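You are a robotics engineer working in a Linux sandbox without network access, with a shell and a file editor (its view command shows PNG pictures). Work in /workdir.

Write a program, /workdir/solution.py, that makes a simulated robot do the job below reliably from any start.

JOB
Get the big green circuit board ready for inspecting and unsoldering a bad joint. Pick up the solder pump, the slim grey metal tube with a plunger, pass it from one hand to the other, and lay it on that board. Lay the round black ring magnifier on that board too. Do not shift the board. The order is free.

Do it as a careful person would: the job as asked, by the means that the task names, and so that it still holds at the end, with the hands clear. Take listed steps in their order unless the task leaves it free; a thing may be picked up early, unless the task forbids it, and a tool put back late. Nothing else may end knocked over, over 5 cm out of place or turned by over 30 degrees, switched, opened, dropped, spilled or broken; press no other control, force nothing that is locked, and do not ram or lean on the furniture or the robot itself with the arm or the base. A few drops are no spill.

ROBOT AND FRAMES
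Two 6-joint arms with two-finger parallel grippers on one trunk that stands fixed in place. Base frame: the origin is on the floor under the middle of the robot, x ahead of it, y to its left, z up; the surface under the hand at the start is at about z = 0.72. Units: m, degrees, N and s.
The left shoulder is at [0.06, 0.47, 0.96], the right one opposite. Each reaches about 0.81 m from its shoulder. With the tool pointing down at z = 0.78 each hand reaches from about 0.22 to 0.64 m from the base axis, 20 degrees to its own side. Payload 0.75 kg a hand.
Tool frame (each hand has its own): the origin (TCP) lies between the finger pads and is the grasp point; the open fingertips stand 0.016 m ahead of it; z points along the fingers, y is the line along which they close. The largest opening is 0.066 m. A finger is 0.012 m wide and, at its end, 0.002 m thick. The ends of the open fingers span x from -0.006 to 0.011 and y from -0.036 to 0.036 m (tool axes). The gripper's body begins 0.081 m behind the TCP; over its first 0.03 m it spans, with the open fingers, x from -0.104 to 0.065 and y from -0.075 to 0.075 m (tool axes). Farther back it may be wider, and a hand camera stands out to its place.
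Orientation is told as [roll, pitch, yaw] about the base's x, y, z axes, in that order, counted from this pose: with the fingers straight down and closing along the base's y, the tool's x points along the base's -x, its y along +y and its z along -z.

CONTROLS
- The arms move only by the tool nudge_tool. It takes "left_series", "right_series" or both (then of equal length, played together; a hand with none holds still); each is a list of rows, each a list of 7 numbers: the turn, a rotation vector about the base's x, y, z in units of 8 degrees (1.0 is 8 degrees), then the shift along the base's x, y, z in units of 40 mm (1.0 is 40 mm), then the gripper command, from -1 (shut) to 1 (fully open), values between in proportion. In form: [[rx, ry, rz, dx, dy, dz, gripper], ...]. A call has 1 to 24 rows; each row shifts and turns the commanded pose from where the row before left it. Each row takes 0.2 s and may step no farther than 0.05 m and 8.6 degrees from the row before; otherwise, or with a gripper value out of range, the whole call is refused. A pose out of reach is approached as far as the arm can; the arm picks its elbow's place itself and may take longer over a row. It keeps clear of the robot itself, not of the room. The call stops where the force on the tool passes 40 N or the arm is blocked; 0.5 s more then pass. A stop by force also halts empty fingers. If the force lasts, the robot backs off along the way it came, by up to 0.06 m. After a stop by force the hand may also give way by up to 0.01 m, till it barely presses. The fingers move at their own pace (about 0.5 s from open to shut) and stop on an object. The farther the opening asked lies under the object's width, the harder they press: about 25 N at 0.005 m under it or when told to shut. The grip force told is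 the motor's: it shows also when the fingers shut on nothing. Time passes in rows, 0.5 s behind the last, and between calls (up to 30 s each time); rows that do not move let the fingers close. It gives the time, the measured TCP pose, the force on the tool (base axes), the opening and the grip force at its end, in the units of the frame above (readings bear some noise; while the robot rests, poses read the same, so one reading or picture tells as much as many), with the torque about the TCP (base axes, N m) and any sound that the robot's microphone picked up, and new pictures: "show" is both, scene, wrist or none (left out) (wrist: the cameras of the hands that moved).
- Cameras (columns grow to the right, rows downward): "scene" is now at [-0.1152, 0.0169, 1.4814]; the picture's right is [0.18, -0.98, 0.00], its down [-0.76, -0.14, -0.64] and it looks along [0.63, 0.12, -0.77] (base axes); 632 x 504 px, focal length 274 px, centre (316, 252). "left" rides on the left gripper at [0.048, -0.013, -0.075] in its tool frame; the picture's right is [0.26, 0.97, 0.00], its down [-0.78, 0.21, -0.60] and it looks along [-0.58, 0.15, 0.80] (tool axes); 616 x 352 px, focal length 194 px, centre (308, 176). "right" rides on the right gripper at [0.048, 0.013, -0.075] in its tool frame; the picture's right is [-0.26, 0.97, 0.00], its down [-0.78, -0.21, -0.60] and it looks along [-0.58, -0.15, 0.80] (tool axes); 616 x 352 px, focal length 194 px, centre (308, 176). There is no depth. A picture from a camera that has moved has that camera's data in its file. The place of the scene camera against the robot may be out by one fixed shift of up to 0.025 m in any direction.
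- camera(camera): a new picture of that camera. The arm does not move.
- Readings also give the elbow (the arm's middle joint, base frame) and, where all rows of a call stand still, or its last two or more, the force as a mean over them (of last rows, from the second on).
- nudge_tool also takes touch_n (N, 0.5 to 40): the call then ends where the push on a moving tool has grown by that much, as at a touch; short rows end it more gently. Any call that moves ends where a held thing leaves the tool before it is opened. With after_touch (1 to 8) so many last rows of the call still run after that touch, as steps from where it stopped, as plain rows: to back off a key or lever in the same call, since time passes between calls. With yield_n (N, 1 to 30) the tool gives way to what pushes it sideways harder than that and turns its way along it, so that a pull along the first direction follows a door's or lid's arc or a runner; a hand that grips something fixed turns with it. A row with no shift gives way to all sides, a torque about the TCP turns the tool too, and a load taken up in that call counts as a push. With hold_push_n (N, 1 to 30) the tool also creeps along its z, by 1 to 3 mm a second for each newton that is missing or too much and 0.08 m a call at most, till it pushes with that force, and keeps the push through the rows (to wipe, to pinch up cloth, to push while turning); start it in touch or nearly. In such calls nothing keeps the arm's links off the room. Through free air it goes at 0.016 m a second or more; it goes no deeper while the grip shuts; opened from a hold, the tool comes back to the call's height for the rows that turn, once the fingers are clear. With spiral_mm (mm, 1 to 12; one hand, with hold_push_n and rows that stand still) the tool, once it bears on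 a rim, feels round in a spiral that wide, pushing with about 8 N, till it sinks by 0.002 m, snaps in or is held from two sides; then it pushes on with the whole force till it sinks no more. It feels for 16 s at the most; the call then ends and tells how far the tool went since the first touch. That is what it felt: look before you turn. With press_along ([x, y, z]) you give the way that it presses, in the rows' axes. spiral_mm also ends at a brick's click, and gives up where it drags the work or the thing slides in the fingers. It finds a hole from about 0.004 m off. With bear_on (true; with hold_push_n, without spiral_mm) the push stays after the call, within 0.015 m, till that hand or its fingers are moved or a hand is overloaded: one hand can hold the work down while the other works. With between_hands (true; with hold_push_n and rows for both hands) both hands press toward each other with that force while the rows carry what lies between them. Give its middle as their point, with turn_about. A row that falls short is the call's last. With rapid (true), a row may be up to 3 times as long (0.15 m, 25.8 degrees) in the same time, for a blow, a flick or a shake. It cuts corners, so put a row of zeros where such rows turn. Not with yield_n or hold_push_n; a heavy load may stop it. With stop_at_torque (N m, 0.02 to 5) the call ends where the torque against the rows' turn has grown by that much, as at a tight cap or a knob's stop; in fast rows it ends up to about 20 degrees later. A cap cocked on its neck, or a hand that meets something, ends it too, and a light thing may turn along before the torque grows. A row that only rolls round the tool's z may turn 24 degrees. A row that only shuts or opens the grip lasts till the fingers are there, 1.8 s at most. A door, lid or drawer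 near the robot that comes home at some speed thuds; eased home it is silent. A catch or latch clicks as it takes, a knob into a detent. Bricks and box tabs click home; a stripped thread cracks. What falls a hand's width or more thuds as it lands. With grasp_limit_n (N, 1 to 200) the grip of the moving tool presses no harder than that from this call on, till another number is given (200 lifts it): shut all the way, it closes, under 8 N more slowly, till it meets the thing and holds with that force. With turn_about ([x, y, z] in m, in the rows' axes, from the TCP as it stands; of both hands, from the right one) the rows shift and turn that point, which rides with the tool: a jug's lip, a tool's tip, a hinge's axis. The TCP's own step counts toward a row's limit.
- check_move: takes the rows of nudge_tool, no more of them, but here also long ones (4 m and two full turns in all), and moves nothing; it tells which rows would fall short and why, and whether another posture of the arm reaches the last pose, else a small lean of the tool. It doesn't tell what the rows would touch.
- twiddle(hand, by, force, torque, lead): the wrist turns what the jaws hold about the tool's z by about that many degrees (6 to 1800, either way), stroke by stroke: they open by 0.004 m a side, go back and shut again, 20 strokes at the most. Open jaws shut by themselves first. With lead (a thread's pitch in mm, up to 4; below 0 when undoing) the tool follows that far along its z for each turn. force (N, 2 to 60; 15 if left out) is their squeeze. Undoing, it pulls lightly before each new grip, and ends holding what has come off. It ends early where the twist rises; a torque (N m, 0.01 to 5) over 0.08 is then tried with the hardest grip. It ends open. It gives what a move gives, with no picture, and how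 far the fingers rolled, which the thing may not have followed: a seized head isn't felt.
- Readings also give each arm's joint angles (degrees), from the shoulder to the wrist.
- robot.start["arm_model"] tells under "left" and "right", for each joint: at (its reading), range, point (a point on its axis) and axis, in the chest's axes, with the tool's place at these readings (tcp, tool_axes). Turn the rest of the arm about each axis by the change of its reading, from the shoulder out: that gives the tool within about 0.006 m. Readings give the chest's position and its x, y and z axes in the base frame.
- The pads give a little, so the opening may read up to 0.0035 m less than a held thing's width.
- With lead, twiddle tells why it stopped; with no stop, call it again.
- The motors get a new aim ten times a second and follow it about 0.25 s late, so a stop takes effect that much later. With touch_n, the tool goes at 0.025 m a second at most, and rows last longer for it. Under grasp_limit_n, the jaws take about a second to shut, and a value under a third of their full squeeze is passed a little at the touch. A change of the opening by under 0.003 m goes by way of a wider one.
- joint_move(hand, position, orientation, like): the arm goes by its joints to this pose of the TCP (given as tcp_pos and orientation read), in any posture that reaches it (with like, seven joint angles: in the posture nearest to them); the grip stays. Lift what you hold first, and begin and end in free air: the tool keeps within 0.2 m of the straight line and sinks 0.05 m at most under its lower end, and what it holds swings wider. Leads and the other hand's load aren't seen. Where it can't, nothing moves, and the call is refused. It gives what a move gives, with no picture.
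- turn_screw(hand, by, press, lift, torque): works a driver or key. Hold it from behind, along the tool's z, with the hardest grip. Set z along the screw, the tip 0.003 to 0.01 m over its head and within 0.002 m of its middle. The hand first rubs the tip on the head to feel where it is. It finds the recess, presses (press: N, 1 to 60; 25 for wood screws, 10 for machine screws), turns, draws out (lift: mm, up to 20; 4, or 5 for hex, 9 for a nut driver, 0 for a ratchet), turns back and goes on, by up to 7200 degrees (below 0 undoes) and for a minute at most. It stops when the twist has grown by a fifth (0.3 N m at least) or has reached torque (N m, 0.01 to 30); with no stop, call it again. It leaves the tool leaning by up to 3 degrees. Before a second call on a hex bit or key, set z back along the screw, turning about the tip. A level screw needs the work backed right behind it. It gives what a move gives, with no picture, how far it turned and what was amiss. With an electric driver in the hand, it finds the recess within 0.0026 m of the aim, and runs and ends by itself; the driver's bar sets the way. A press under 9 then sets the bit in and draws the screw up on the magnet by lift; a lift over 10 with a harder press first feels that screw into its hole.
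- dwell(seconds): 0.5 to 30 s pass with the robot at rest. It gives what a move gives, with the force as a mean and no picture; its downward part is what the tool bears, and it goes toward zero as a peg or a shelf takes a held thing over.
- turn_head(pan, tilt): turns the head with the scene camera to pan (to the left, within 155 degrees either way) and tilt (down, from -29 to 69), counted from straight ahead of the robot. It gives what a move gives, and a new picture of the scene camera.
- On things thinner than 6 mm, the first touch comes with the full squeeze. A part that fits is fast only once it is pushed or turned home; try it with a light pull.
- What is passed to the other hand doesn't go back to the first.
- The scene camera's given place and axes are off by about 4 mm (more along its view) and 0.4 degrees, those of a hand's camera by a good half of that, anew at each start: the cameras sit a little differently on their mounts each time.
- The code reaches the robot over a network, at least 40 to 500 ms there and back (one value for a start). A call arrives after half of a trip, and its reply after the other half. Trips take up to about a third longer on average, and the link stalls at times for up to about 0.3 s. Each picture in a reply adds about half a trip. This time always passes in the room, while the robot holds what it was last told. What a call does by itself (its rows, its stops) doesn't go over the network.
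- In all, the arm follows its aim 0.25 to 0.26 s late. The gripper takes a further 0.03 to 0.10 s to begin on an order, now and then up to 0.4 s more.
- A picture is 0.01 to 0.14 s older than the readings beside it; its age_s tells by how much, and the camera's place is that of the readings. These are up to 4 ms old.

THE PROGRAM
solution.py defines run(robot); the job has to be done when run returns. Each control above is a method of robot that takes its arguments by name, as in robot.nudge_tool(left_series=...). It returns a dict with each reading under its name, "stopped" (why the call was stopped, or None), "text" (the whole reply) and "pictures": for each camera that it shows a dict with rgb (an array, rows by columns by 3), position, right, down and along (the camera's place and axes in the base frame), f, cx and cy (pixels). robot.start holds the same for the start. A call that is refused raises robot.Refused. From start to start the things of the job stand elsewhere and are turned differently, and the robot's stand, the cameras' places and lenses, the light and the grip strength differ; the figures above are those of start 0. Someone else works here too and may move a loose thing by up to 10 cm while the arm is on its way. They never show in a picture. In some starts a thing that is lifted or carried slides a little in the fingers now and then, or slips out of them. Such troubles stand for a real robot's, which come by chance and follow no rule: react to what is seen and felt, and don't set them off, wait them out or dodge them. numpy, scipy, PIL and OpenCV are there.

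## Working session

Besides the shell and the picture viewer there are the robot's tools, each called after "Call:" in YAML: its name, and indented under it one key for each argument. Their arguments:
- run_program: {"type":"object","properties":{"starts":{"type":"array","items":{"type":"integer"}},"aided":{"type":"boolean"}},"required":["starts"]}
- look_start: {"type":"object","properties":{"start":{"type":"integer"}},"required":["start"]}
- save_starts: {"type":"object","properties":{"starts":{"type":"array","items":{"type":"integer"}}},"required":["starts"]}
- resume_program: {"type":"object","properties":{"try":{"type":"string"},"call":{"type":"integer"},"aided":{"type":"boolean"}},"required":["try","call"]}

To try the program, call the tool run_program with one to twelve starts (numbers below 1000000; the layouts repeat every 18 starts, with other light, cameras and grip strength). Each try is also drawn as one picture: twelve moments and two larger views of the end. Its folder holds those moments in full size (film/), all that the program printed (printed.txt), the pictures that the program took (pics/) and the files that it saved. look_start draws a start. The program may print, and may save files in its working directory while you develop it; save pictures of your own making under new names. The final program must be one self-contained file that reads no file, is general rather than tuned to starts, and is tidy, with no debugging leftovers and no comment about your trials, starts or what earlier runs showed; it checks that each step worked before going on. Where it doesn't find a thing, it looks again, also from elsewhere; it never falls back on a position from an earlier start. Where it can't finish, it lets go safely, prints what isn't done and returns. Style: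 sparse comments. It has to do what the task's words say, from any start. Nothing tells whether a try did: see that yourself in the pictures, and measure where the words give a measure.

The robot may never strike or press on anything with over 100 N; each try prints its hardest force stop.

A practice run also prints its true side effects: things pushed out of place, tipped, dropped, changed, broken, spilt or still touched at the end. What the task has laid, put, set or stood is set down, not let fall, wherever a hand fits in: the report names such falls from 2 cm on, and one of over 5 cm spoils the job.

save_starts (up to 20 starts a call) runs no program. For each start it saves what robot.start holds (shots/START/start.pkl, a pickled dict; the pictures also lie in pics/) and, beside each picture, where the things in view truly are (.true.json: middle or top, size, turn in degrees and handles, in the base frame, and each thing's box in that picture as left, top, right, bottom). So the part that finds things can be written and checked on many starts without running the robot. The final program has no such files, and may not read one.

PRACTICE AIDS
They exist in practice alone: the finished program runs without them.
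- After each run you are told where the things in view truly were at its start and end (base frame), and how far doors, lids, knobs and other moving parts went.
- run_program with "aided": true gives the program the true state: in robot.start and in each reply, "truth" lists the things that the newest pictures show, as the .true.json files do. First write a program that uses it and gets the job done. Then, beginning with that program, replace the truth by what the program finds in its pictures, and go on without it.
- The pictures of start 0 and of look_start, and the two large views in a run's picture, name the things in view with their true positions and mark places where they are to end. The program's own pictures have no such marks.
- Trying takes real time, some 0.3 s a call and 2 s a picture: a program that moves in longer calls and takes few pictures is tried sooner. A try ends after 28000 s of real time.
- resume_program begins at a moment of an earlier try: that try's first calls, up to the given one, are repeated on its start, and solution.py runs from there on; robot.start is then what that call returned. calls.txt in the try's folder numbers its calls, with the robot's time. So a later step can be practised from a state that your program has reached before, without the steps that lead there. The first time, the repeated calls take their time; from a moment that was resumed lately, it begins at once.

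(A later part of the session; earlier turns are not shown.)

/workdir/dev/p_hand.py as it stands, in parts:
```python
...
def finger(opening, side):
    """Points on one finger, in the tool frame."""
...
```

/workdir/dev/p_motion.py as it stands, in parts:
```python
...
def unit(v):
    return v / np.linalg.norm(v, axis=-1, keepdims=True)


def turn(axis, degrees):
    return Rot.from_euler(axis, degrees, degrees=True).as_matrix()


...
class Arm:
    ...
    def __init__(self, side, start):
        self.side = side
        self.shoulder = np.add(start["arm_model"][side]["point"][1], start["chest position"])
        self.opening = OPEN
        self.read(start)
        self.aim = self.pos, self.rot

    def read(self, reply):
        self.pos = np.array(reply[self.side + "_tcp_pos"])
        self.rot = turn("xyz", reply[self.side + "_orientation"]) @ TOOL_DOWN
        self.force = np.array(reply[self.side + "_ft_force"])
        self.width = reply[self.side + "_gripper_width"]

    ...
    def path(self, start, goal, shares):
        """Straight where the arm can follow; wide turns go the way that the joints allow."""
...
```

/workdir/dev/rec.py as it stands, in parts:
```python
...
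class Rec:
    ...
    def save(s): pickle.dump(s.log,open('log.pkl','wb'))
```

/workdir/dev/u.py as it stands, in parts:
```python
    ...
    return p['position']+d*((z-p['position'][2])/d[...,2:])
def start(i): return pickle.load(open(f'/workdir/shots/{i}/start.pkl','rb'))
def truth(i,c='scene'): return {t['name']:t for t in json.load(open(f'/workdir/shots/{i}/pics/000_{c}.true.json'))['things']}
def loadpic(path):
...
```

View /workdir/dev/m.png

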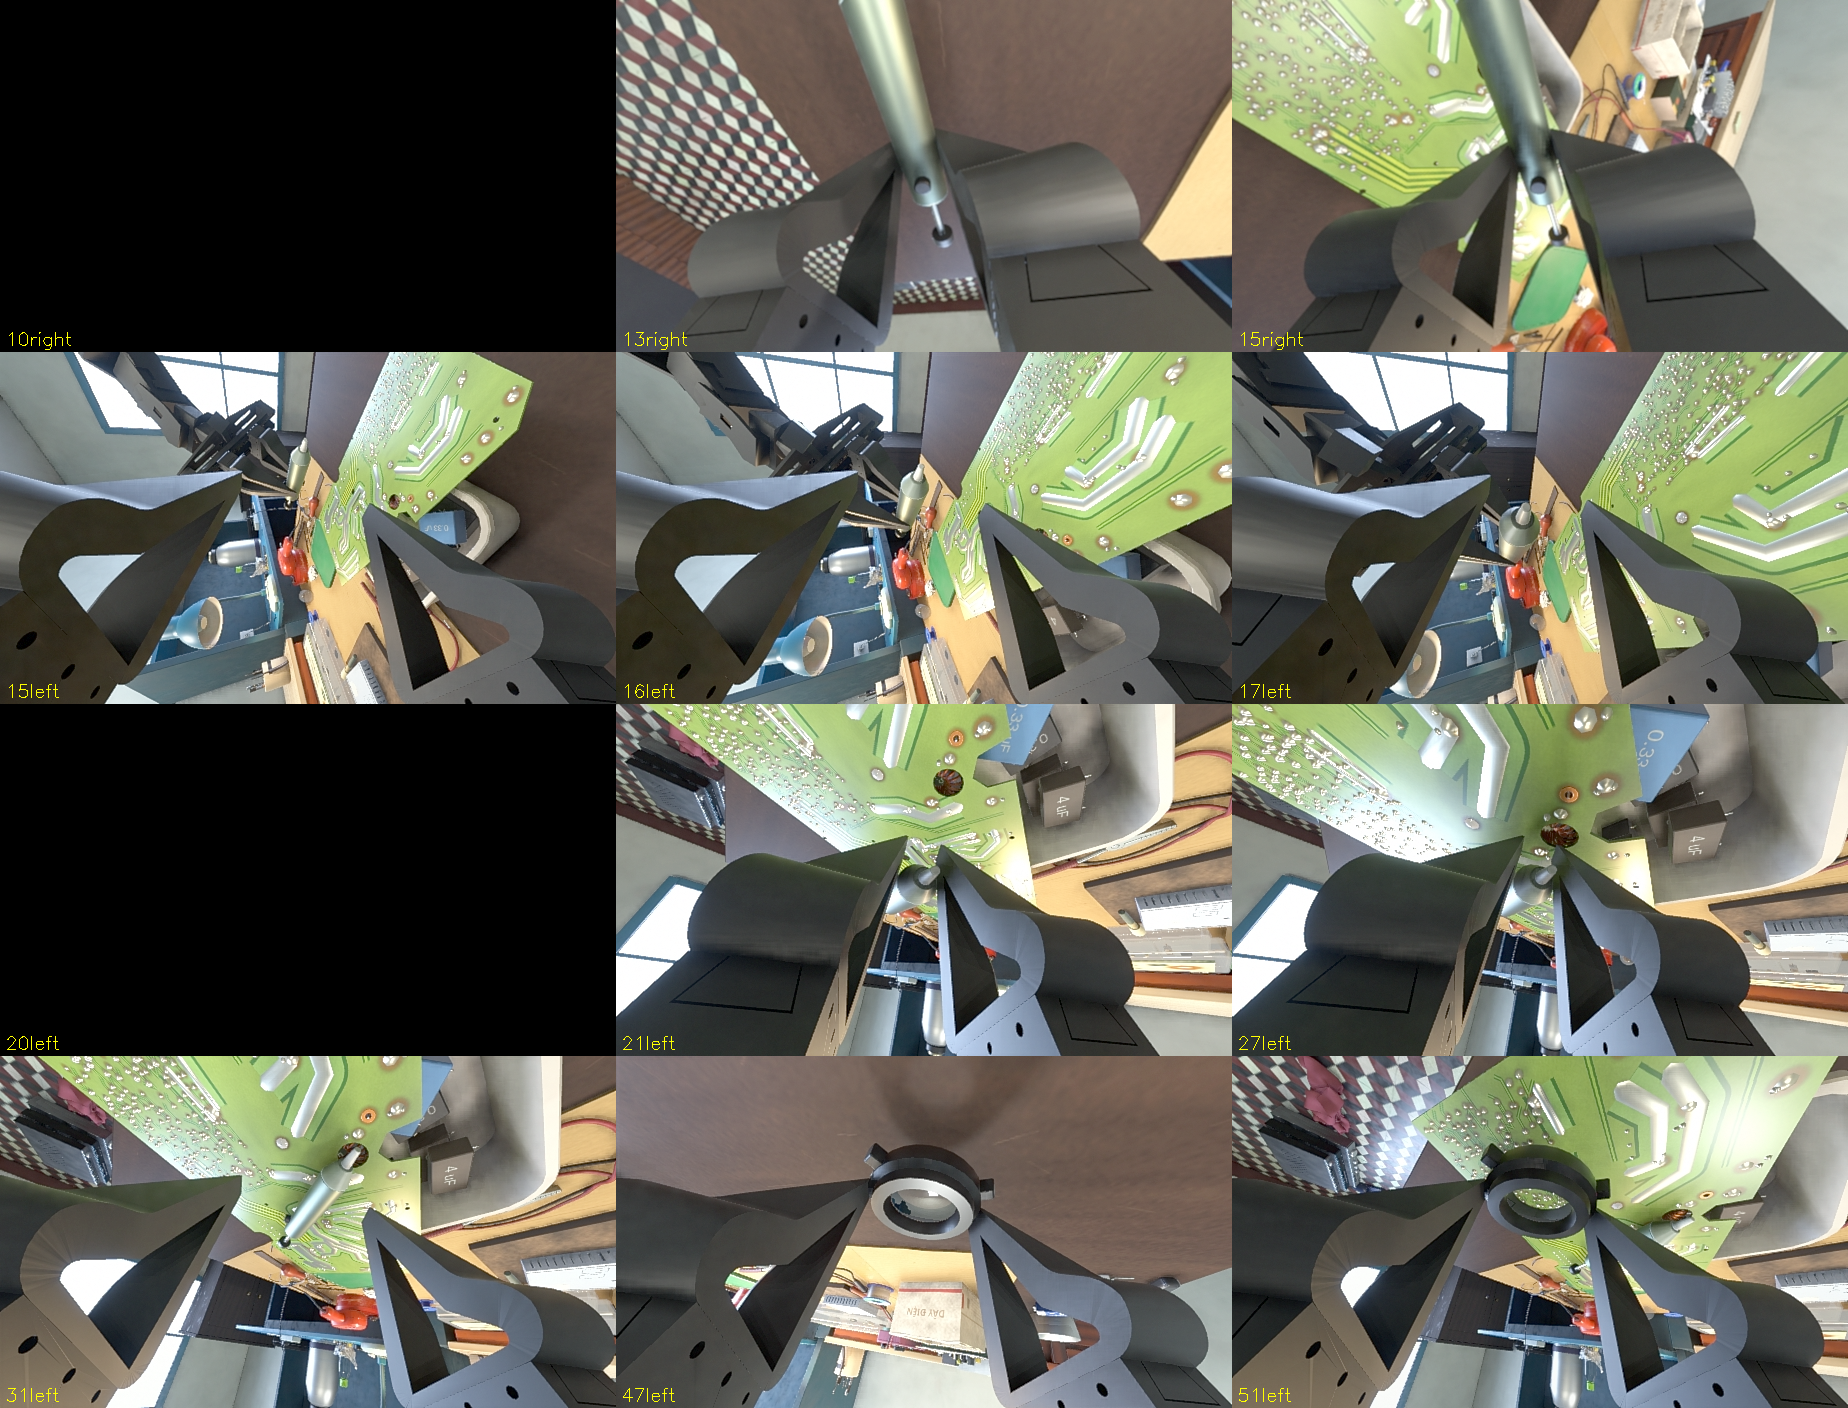

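```bash
cd /workdir
cat > dev/p_view.py <<'E'


class View:
    """A picture with its camera, and a mask of what the own fingers leave free."""

    def __init__(self, picture, arm=None):
        self.origin = np.array(picture["position"], float)
        self.axes = Rot.from_matrix(np.array([picture[k] for k in ("right", "down", "along")])).as_matrix()
        self.focal = picture["f"]
        self.centre = np.array([picture["cx"], picture["cy"]]) - 0.5
        rgb = cv2.GaussianBlur(picture["rgb"].astype(np.float32), (0, 0), 0.7)
        red, green, blue = np.moveaxis(rgb, -1, 0)
        free = np.ones(red.shape, np.float32)
        if arm:
            for side in (1, -1):
                points = arm.pos + finger(arm.width, side) @ arm.rot.T
                points = points[(points - self.origin) @ self.axes[2] > 0.005]
                cv2.fillConvexPoly(free, cv2.convexHull(self.project(points).astype(np.int32)), 0)
            free = cv2.erode(free, np.ones((9, 9)))
        self.image = np.dstack([(red + green + blue) / 3, green - red, green - blue, free])

    def project(self, points):
        local = (points - self.origin) @ self.axes.T
        return local[..., :2] / np.maximum(local[..., 2:], 1e-3) * self.focal + self.centre

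    def sample(self, pixels):
        """Brightness, green less red, green less blue and visibility at these pixels."""
        flat = np.clip(pixels, -9, 9999).astype(np.float32).reshape(-1, 2)
        padded = np.pad(flat, ((0, -len(flat) % 1024), (0, 0))).reshape(-1, 1024, 2)
        values = cv2.remap(self.image, padded, None, cv2.INTER_LINEAR)
        return values.reshape(-1, 4)[:len(flat)].reshape(*pixels.shape[:-1], 4)

    def outline(self, shape, pos, rot):
        """Pixels on the outline of a shape in many poses, their outward normals and weights."""
        points, tangents, weights = shape.contour(np.einsum("ni,nij->nj", self.origin - pos, rot))
        points = pos[:, None] + points @ rot.transpose(0, 2, 1)
        pixels = self.project(points)
        along = self.project(points + 1e-4 * tangents @ rot.transpose(0, 2, 1)) - pixels
        along /= np.linalg.norm(along, axis=-1, keepdims=True) + 1e-12
        return pixels, along[..., ::-1] * [-1, 1], weights

    def edge(self, shape, pixels, normals, gap):
        inner, outer = self.sample(pixels - gap * normals), self.sample(pixels + gap * normals)
        return shape.contrast(inner, outer), np.minimum(inner[..., 3], outer[..., 3]) > 0.99

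    def score(self, shape, pos, rot, gap=1.5):
        """How well each pose agrees with the picture, from 0 to 1, and how much of it is in view."""
        pixels, normals, weights = self.outline(shape, pos, rot)
        contrast, seen = self.edge(shape, pixels, normals, gap)
        agree = contrast**2 / (contrast**2 + 1)
        total = weights.sum(-1)
        visible = (weights * seen).sum(-1)
        value = ((weights * seen * agree).sum(-1) + 0.04 * total) / (visible + 0.12 * total)
        return value * shape.likeness(self, pos, rot), visible / total


class Fit:
    """The pose of a shape in a view, sought around a guess.

    Each row of doubt is one way in which the guess may be off: a shift and a turn, one sigma long.
    """

    def __init__(self, view, shape, pos, rot, doubt, search=True):
        self.view, self.shape, self.guess, self.doubt = view, shape, (pos, rot), np.array(doubt)
        z = self.search() if search else np.zeros(len(doubt))
        for reach in (4, 3, 2, 2):
            z = self.refine(z, reach)
        pos, rot = self.poses(z[None])
        (self.score,), (self.seen,) = view.score(shape, pos, rot)
        self.pos, self.rot, self.z = pos[0], rot[0], z

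    def poses(self, z):
        change = z @ self.doubt
        return self.guess[0] + change[:, :3], Rot.from_rotvec(change[:, 3:]).as_matrix() @ self.guess[1]

    def search(self):
        random = np.random.default_rng(0)
        size = len(self.doubt)

        def rate(z, gap):
            return self.view.score(self.shape, *self.poses(z), gap)[0] - 0.004 * (z**2).sum(1)

        z = 1.2 * random.standard_normal((2500, size))
        value = rate(z, 4)
        for gap, spread in zip(np.linspace(4, 1.5, 12), np.geomspace(0.5, 0.05, 12)):
            best = z[np.argsort(-value)[:40]]
            parent, a, b = (best[random.integers(40, size=400)] for _ in range(3))
            jitter = spread * random.random((400, 1)) * random.standard_normal((400, size))
            z = np.vstack([best, parent + 0.6 * random.random((400, 1)) * (a - b) + jitter])
            value = rate(z, gap)
        return z[value.argmax()]

    def refine(self, z, reach):
        size = len(z)
        pixels, normals, weights = self.view.outline(self.shape, *self.poses(z + 0.01 * np.eye(size + 1, size, -1)))
        slopes = ((pixels[1:] - pixels[0]) * normals[0]).sum(-1).T / 0.01
        steps = np.arange(-reach - 1, reach + 1.1, 0.25)
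        contrast, seen = self.view.edge(self.shape, pixels[0] + steps[:, None, None] * normals[0], normals[0], 1)
        rows = np.arange(contrast.shape[1])
        peak = (contrast * np.exp(-0.5 * (steps[:, None] / reach)**2)).argmax(0)
        for _ in range(4):
            near = np.clip(peak + np.array([[0], [-1], [1]]), 0, len(steps) - 1)
            peak = near[contrast[near, rows].argmax(0), rows]
        height, offset = contrast[peak, rows], steps[peak]
        trust = weights[0] * seen.all(0) * (np.abs(offset) <= reach) * height**2 / (height**2 + 1)
        change = np.zeros(size)
        for _ in range(6):
            weight = trust / (1 + ((offset - slopes @ change) / (0.35 * reach))**2)**2
            normal = slopes.T @ (slopes * weight[:, None]) + np.eye(size)
            change = np.linalg.solve(normal, slopes.T @ (weight * offset) - z)
        self.spread = self.doubt.T @ np.linalg.inv(normal) @ self.doubt
        return z + change


def shifts(sizes, axes=np.eye(3)):
    return [np.r_[size * axis, 0, 0, 0] for size, axis in zip(sizes, axes.T) if size]


def turns(degrees, axes=np.eye(3), lever=np.zeros(3)):
    """Turns about the axes, round a point from which the shape lies at lever."""
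    return [np.radians(d) * np.r_[np.cross(axis, lever), axis] for d, axis in zip(degrees, axes.T) if d]


def polyline(corners, gap):
    """Evenly spread points and tangents along a chain of corners."""
    points, tangents = [], []
    for a, b in zip(corners, corners[1:]):
        count = max(1, round(np.linalg.norm(b - a) / gap))
        points += [a + (b - a) * (k + 0.5) / count for k in range(count)]
        tangents += [unit(b - a)] * count
    return np.array(points), np.array(tangents)
E
cat > dev/p_board.py <<'E'


class Board:
    """Origin in the middle of the top face, x along the long side, away from the cut corner."""
    HALF = np.array([0.17, 0.086])
    CORNERS = np.array([[170, 86], [-153, 86], [-170, 69], [-170, -86], [170, -86], [170, 86]]) / 1000
    POINTS, TANGENTS = (np.pad(part, ((0, 0), (0, 1))) for part in polyline(CORNERS, 0.007))

    @classmethod
    def contour(cls, eye):
        return cls.POINTS, cls.TANGENTS, np.ones((len(eye), len(cls.POINTS)))

    @staticmethod
    def contrast(inner, outer):
        change = inner - outer
        return np.maximum(change[..., 1] + 0.6 * change[..., 2], 0) / (0.06 * (inner + outer)[..., 0] + 6)

    @staticmethod
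    def likeness(view, pos, rot):
        return 1
E
cat > dev/lib.py <<'E'
import pickle,json,glob,os,time
from PIL import Image
for _f in ('motion','hand','view','board','things','find','plan'):
    if os.path.exists(f'/workdir/dev/p_{_f}.py'): exec(compile(open(f'/workdir/dev/p_{_f}.py').read(),_f,'exec'))
np.set_printoptions(precision=4,suppress=True,linewidth=200)
def start(i): return pickle.load(open(f'/workdir/shots/{i}/start.pkl','rb'))
def truth(i):
    T={}
    for c in ('scene','left','right'):
        for t in json.load(open(f'/workdir/shots/{i}/pics/000_{c}.true.json'))['things']: T.setdefault(t['name'],t)
    return T
def loadlog(run): return [e[-1] for e in pickle.load(open(f'/workdir/runs/{run}/log.pkl','rb'))]
def armat(log,k,side):
    a=Arm(side,log[0])
    a.read(next(r for r in log[k::-1] if side+'_tcp_pos' in r)); return a
def tru(log,k,name):
    for r in log[k::-1]:
        for t in r.get('truth') or []:
            if t['name']==name: return t
def draw(pic,view,items,gamma=0.7,scale=1,crop=None,label=''):
    o=(255*(pic['rgb']/255.)**gamma).astype('u1')
    m=view.image[...,3]<0.5; o[m]=o[m]*0.7+np.array([0,0,60])
    o=cv2.resize(o,None,fx=scale,fy=scale,interpolation=cv2.INTER_CUBIC)
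    for shape,pos,rot,col in items:
        px,n,w=view.outline(shape,pos[None],rot[None])
        for p,ww in zip(px[0],w[0]):
            if ww>0 and abs(p).max()<3000: cv2.circle(o,tuple(int(x) for x in ((p+.5)*scale-.5)*8),6,col,-1,cv2.LINE_AA,3)
    if crop is not None:
        c=view.project(crop[0])*scale; o=cv2.getRectSubPix(o,(crop[1],crop[1]),tuple(float(x) for x in np.round(c)))
    cv2.putText(o,label,(3,o.shape[0]-5),0,0.45,(255,255,0),1)
    return o
def sheet(ims,cols,out='/workdir/dev/m.png'):
    h=max(i.shape[0] for i in ims); w=max(i.shape[1] for i in ims)
    W=np.zeros((h*((len(ims)+cols-1)//cols),w*cols,3),'u1')
    for k,i in enumerate(ims): W[k//cols*h:k//cols*h+i.shape[0],k%cols*w:k%cols*w+i.shape[1]]=i
    Image.fromarray(W).save(out)
E
cd dev; cat > t.py <<'E'
from lib import *
ims=[];rects=[]
for run,k,side in (('002_start0',17,'left'),('004_start3',3,'left'),('004_start3',5,'left'),('004_start11',11,'right'),('004_start11',3,'left'),('004_start3',11,'right')):
    log=loadlog(run); k=next(j for j in range(k-1,30) if side in log[j].get('pictures',{})); a=armat(log,k,side); pic=log[k]['pictures'][side]; v=View(pic,a)
    c=np.array(tru(log,k,'green circuit board')['centre']); c[2]=0.801
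    t0=time.time()
    f=Fit(v,Board,c,turn('z',-16),shifts([.006]*3)+turns([4]*3,lever=c-a.pos))
    print(run,k,f.score,f.seen,f.pos-c,Rot.from_matrix(f.rot).as_euler('ZYX',degrees=True),time.time()-t0)
    U,V=np.meshgrid(np.arange(0.19,-0.19,-0.0005),np.arange(0.1,-0.1,-0.0005),indexing='ij')
    uv=v.project(f.pos+np.stack([U,V,0*U],-1)@f.rot.T).astype('f4')
    o=cv2.remap(pic['rgb'],uv,None,cv2.INTER_CUBIC)
    for p in Board.POINTS: cv2.circle(o,(round((0.1-p[1])/0.0005),round((0.19-p[0])/0.0005)),1,(255,0,0),-1)
    rects.append(o)
sheet(rects[:4],4)
E
python3 t.py
```

```text
002_start0 16 0.5904033262597117 0.8275862068965517 [-0.0016  0.0038 -0.0007] [-14.1287   0.1121  -2.8175] 0.2087416648864746
004_start3 3 0.6933603919599681 0.5517241379310345 [ 0.0045  0.0072 -0.0068] [-15.3375  -1.2752   2.4127] 0.1754770278930664
004_start3 4 0.6152447642641521 0.46206896551724136 [-0.0009  0.0059 -0.0092] [-15.7928   1.258    2.7537] 0.17055058479309082
004_start11 11 0.6747239920975527 0.5172413793103449 [ 0.0016 -0.0059  0.0006] [-14.365   -1.8134  -2.9252] 0.18268728256225586
004_start11 3 0.6253743465863051 0.4068965517241379 [-0.0115 -0.0055  0.0008] [-18.593    0.6765  -1.0587] 0.18424487113952637
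004_start3 11 0.6612445484522326 0.496551724137931 [-0.0011  0.0025  0.0021] [-19.1783   1.6207  -0.6835] 0.17603325843811035
```

View /workdir/dev/m.png

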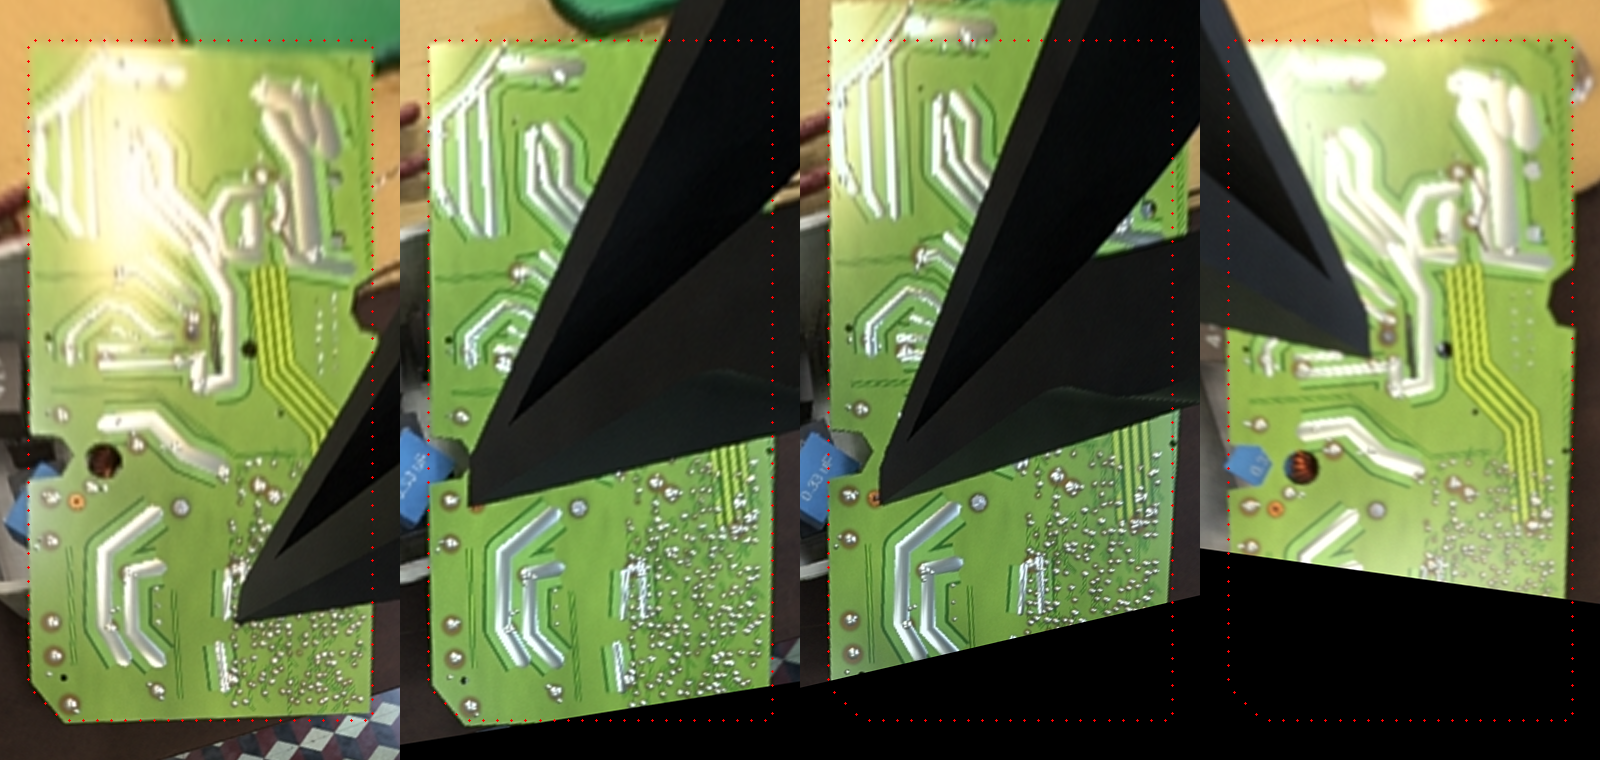

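```bash
cd /workdir; ls; ls dev; cat dev/p_motion.py dev/p_hand.py
```

```text
dev
pics
runs
shots
solution.py
start0
boardsfm.py
explib.py
kin.py
lib.py
m.png
m0.png
m1.png
m2.png
mont.py
o.png
p_board.py
p_hand.py
p_motion.py
p_view.py
rec.py
summ.py
t.py
u.py
w.png
import cv2
import numpy as np
from scipy.spatial.transform import Rotation as Rot

TABLE = 0.72
UP = np.array([0.0, 0.0, 1.0])
TOOL_DOWN = np.diag([-1.0, 1.0, -1.0])
OPEN = 0.066
TIP = 0.016
SIDES = {"left": 1, "right": -1}


class Trouble(Exception):
    """A step did not work out."""


def unit(v):
    return v / np.linalg.norm(v, axis=-1, keepdims=True)


def turn(axis, degrees):
    return Rot.from_euler(axis, degrees, degrees=True).as_matrix()


def heading(degrees):
    return np.array([np.cos(np.radians(degrees)), np.sin(np.radians(degrees)), 0.0])


def azimuth(v):
    return np.degrees(np.arctan2(v[1], v[0]))


def wrap(degrees):
    return (degrees + 180) % 360 - 180


def tool(yaw, pitch=0.0, roll=0.0):
    """Fingers down, pitched to point along yaw, then rolled about that heading."""
    return turn("z", yaw) @ turn("x", roll) @ turn("y", -pitch) @ TOOL_DOWN


class Arm:
    UPPER, OFFSET, FORE, HAND = 0.3058, 11.22, 0.3, 0.2
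    LOW = np.array([-170, -95, 30, -150, 12, -166])
    HIGH = np.array([170, 64, 170, 150, 120, 166])

    def __init__(self, side, start):
        self.side = side
        self.shoulder = np.add(start["arm_model"][side]["point"][1], start["chest position"])
        self.opening = OPEN
        self.read(start)
        self.aim = self.pos, self.rot

    def read(self, reply):
        self.pos = np.array(reply[self.side + "_tcp_pos"])
        self.rot = turn("xyz", reply[self.side + "_orientation"]) @ TOOL_DOWN
        self.force = np.array(reply[self.side + "_ft_force"])
        self.width = reply[self.side + "_gripper_width"]

    def joints(self, pos, rot):
        d = pos - self.HAND * rot[:, 2] - self.shoulder
        cos = (d @ d - self.UPPER**2 - self.FORE**2) / (2 * self.UPPER * self.FORE)
        bend = np.arccos(np.clip(cos, -1, 1))
        lean = np.arctan2(np.hypot(d[0], d[1]), d[2]) - np.arctan2(
            self.FORE * np.sin(bend), self.UPPER + self.FORE * np.cos(bend))
        swing = np.arctan2(d[1], d[0])
        cz, sz, cy, sy = np.cos(swing), np.sin(swing), np.cos(lean + bend), np.sin(lean + bend)
        m = np.array([[cz * cy, sz * cy, -sy], [-sz, cz, 0], [cz * sy, sz * sy, cy]]) @ rot
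        q = [swing, lean, bend, np.arctan2(m[1, 2], m[0, 2]), np.arccos(np.clip(m[2, 2], -1, 1)),
             np.arctan2(m[2, 1], -m[2, 0])]
        return np.degrees(q) + [0, -self.OFFSET, self.OFFSET, 0, 0, 0]

    def slack(self, pos, rot):
        """Degrees left to the nearest joint limit; below zero the pose is out of reach."""
        q = self.joints(pos, rot)
        return min((q - self.LOW).min(), (self.HIGH - q).min())

    def pose(self, q):
        upper = turn("ZY", [q[0], q[1] + self.OFFSET])
        fore = turn("ZY", [q[0], q[1] + q[2]])
        rot = fore @ turn("ZYZ", q[3:])
        return self.shoulder + (self.UPPER * upper + self.FORE * fore + self.HAND * rot)[:, 2], rot

    def path(self, start, goal, shares):
        """Straight where the arm can follow; wide turns go the way that the joints allow."""
        (p0, r0), (p1, r1) = start, goal
        spin = Rot.from_matrix(r1 @ r0.T).as_rotvec()
        q0, q1 = self.joints(p0, r0), self.joints(p1, r1)
        if np.abs(q1 - q0)[3:].max() < 50 and np.linalg.norm(spin) < 0.8:
            return [(p0 + t * (p1 - p0), Rot.from_rotvec(t * spin).as_matrix() @ r0) for t in shares]
        swung = [self.pose(q0 + t * (q1 - q0)) for t in shares]
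        straight = [(p0 + t * (p1 - p0), r) for t, (_, r) in zip(shares, swung)]
        return straight if min(self.slack(*p) for p in straight) > -5 else swung


class Body:
    """Moves the arms and keeps track of what they are told and what they report."""

    def __init__(self, robot):
        self.robot = robot
        self.arms = {side: Arm(side, robot.start) for side in SIDES}

    def play(self, paths, show=None, **options):
        """Runs the lists of poses; returns the last reply, or raises where the arms were stopped."""
        length = max(map(len, paths.values()))
        for first in range(0, length, 24):
            series = {}
            for arm, path in paths.items():
                rows = []
                for k in range(first, min(first + 24, length)):
                    pos, rot = path[min(k, len(path) - 1)]
                    spin = Rot.from_matrix(rot @ arm.aim[1].T).as_rotvec(degrees=True)
                    row = [*spin / 8, *(pos - arm.aim[0]) / 0.04, 2 * arm.opening / OPEN - 1]
                    rows.append([float(x) for x in row])
                    arm.aim = pos, rot
                series[arm.side + "_series"] = rows
            if show and first + 24 >= length:
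                series["show"] = show
            reply = self.robot.nudge_tool(**series, **options)
            for arm in self.arms.values():
                arm.read(reply)
            short = [key for key in reply if "out of reach" in key]
            if reply["stopped"] or short:
                for arm in paths:
                    arm.aim = arm.pos, arm.rot
                raise Trouble(reply["stopped"] or reply[short[0]])
        return reply

    def move(self, goals, step=0.03, show=None, **options):
        """Takes each arm of goals to its (position, rotation), easing in and out."""
        count = 1
        while True:
            t = np.arange(count + 1) / count
            shares = t if count < 4 else t - 0.1 * np.sin(2 * np.pi * t)
            paths = {arm: [arm.aim] + arm.path(arm.aim, goal, shares[1:]) for arm, goal in goals.items()}
            worst = max(max(np.linalg.norm(b[0] - a[0]) / step, Rot.from_matrix(b[1] @ a[1].T).magnitude() / 0.145)
                        for path in paths.values() for a, b in zip(path, path[1:]))
            if worst <= 1:
                return self.play({arm: path[1:] for arm, path in paths.items()}, show, **options)
            if count > 120:
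                raise Trouble("no smooth way leads there")
            count = max(count + 1, int(count * worst))

    def shift(self, arm, by, **options):
        return self.move({arm: (arm.aim[0] + by, arm.aim[1])}, **options)

    def jaws(self, arm, opening, rows=1, **options):
        arm.opening = opening
        return self.play({arm: [arm.aim] * rows}, **options)


def lattice(low, high, gap=0.008):
    axes = [np.linspace(a, b, max(2, int((b - a) / gap) + 2)) for a, b in zip(low, high)]
    return np.stack(np.meshgrid(*axes, indexing="ij"), -1).reshape(-1, len(axes))


def finger(opening, side):
    """Points on one finger, in the tool frame."""
    points = []
    for back in np.arange(0, 0.097, 0.006):
        half = 0.006 + 0.37 * min(back, 0.066) if back < 0.08 else 0.021
        thick = min(0.002 + 0.42 * back, 0.029)
        section = lattice([0.001 - half, 0.08 * back], [0.001 + half, thick])
        points.append(np.c_[section[:, 0], side * (section[:, 1] + opening / 2), np.full(len(section), TIP - back)])
    return np.vstack(points)


HOUSING = np.vstack([lattice(low, high, 0.012) for low, high in (
    ([-0.024, -0.075, -0.11], [0.024, 0.075, -0.081]),
    ([0.02, -0.026, -0.088], [0.065, 0.026, -0.066]),
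    ([-0.104, -0.024, -0.135], [-0.03, 0.024, -0.095]),
    ([-0.03, -0.03, -0.22], [0.03, 0.03, -0.11]))])


def hand_points(opening):
    return np.vstack([finger(opening, 1), finger(opening, -1), HOUSING])
```

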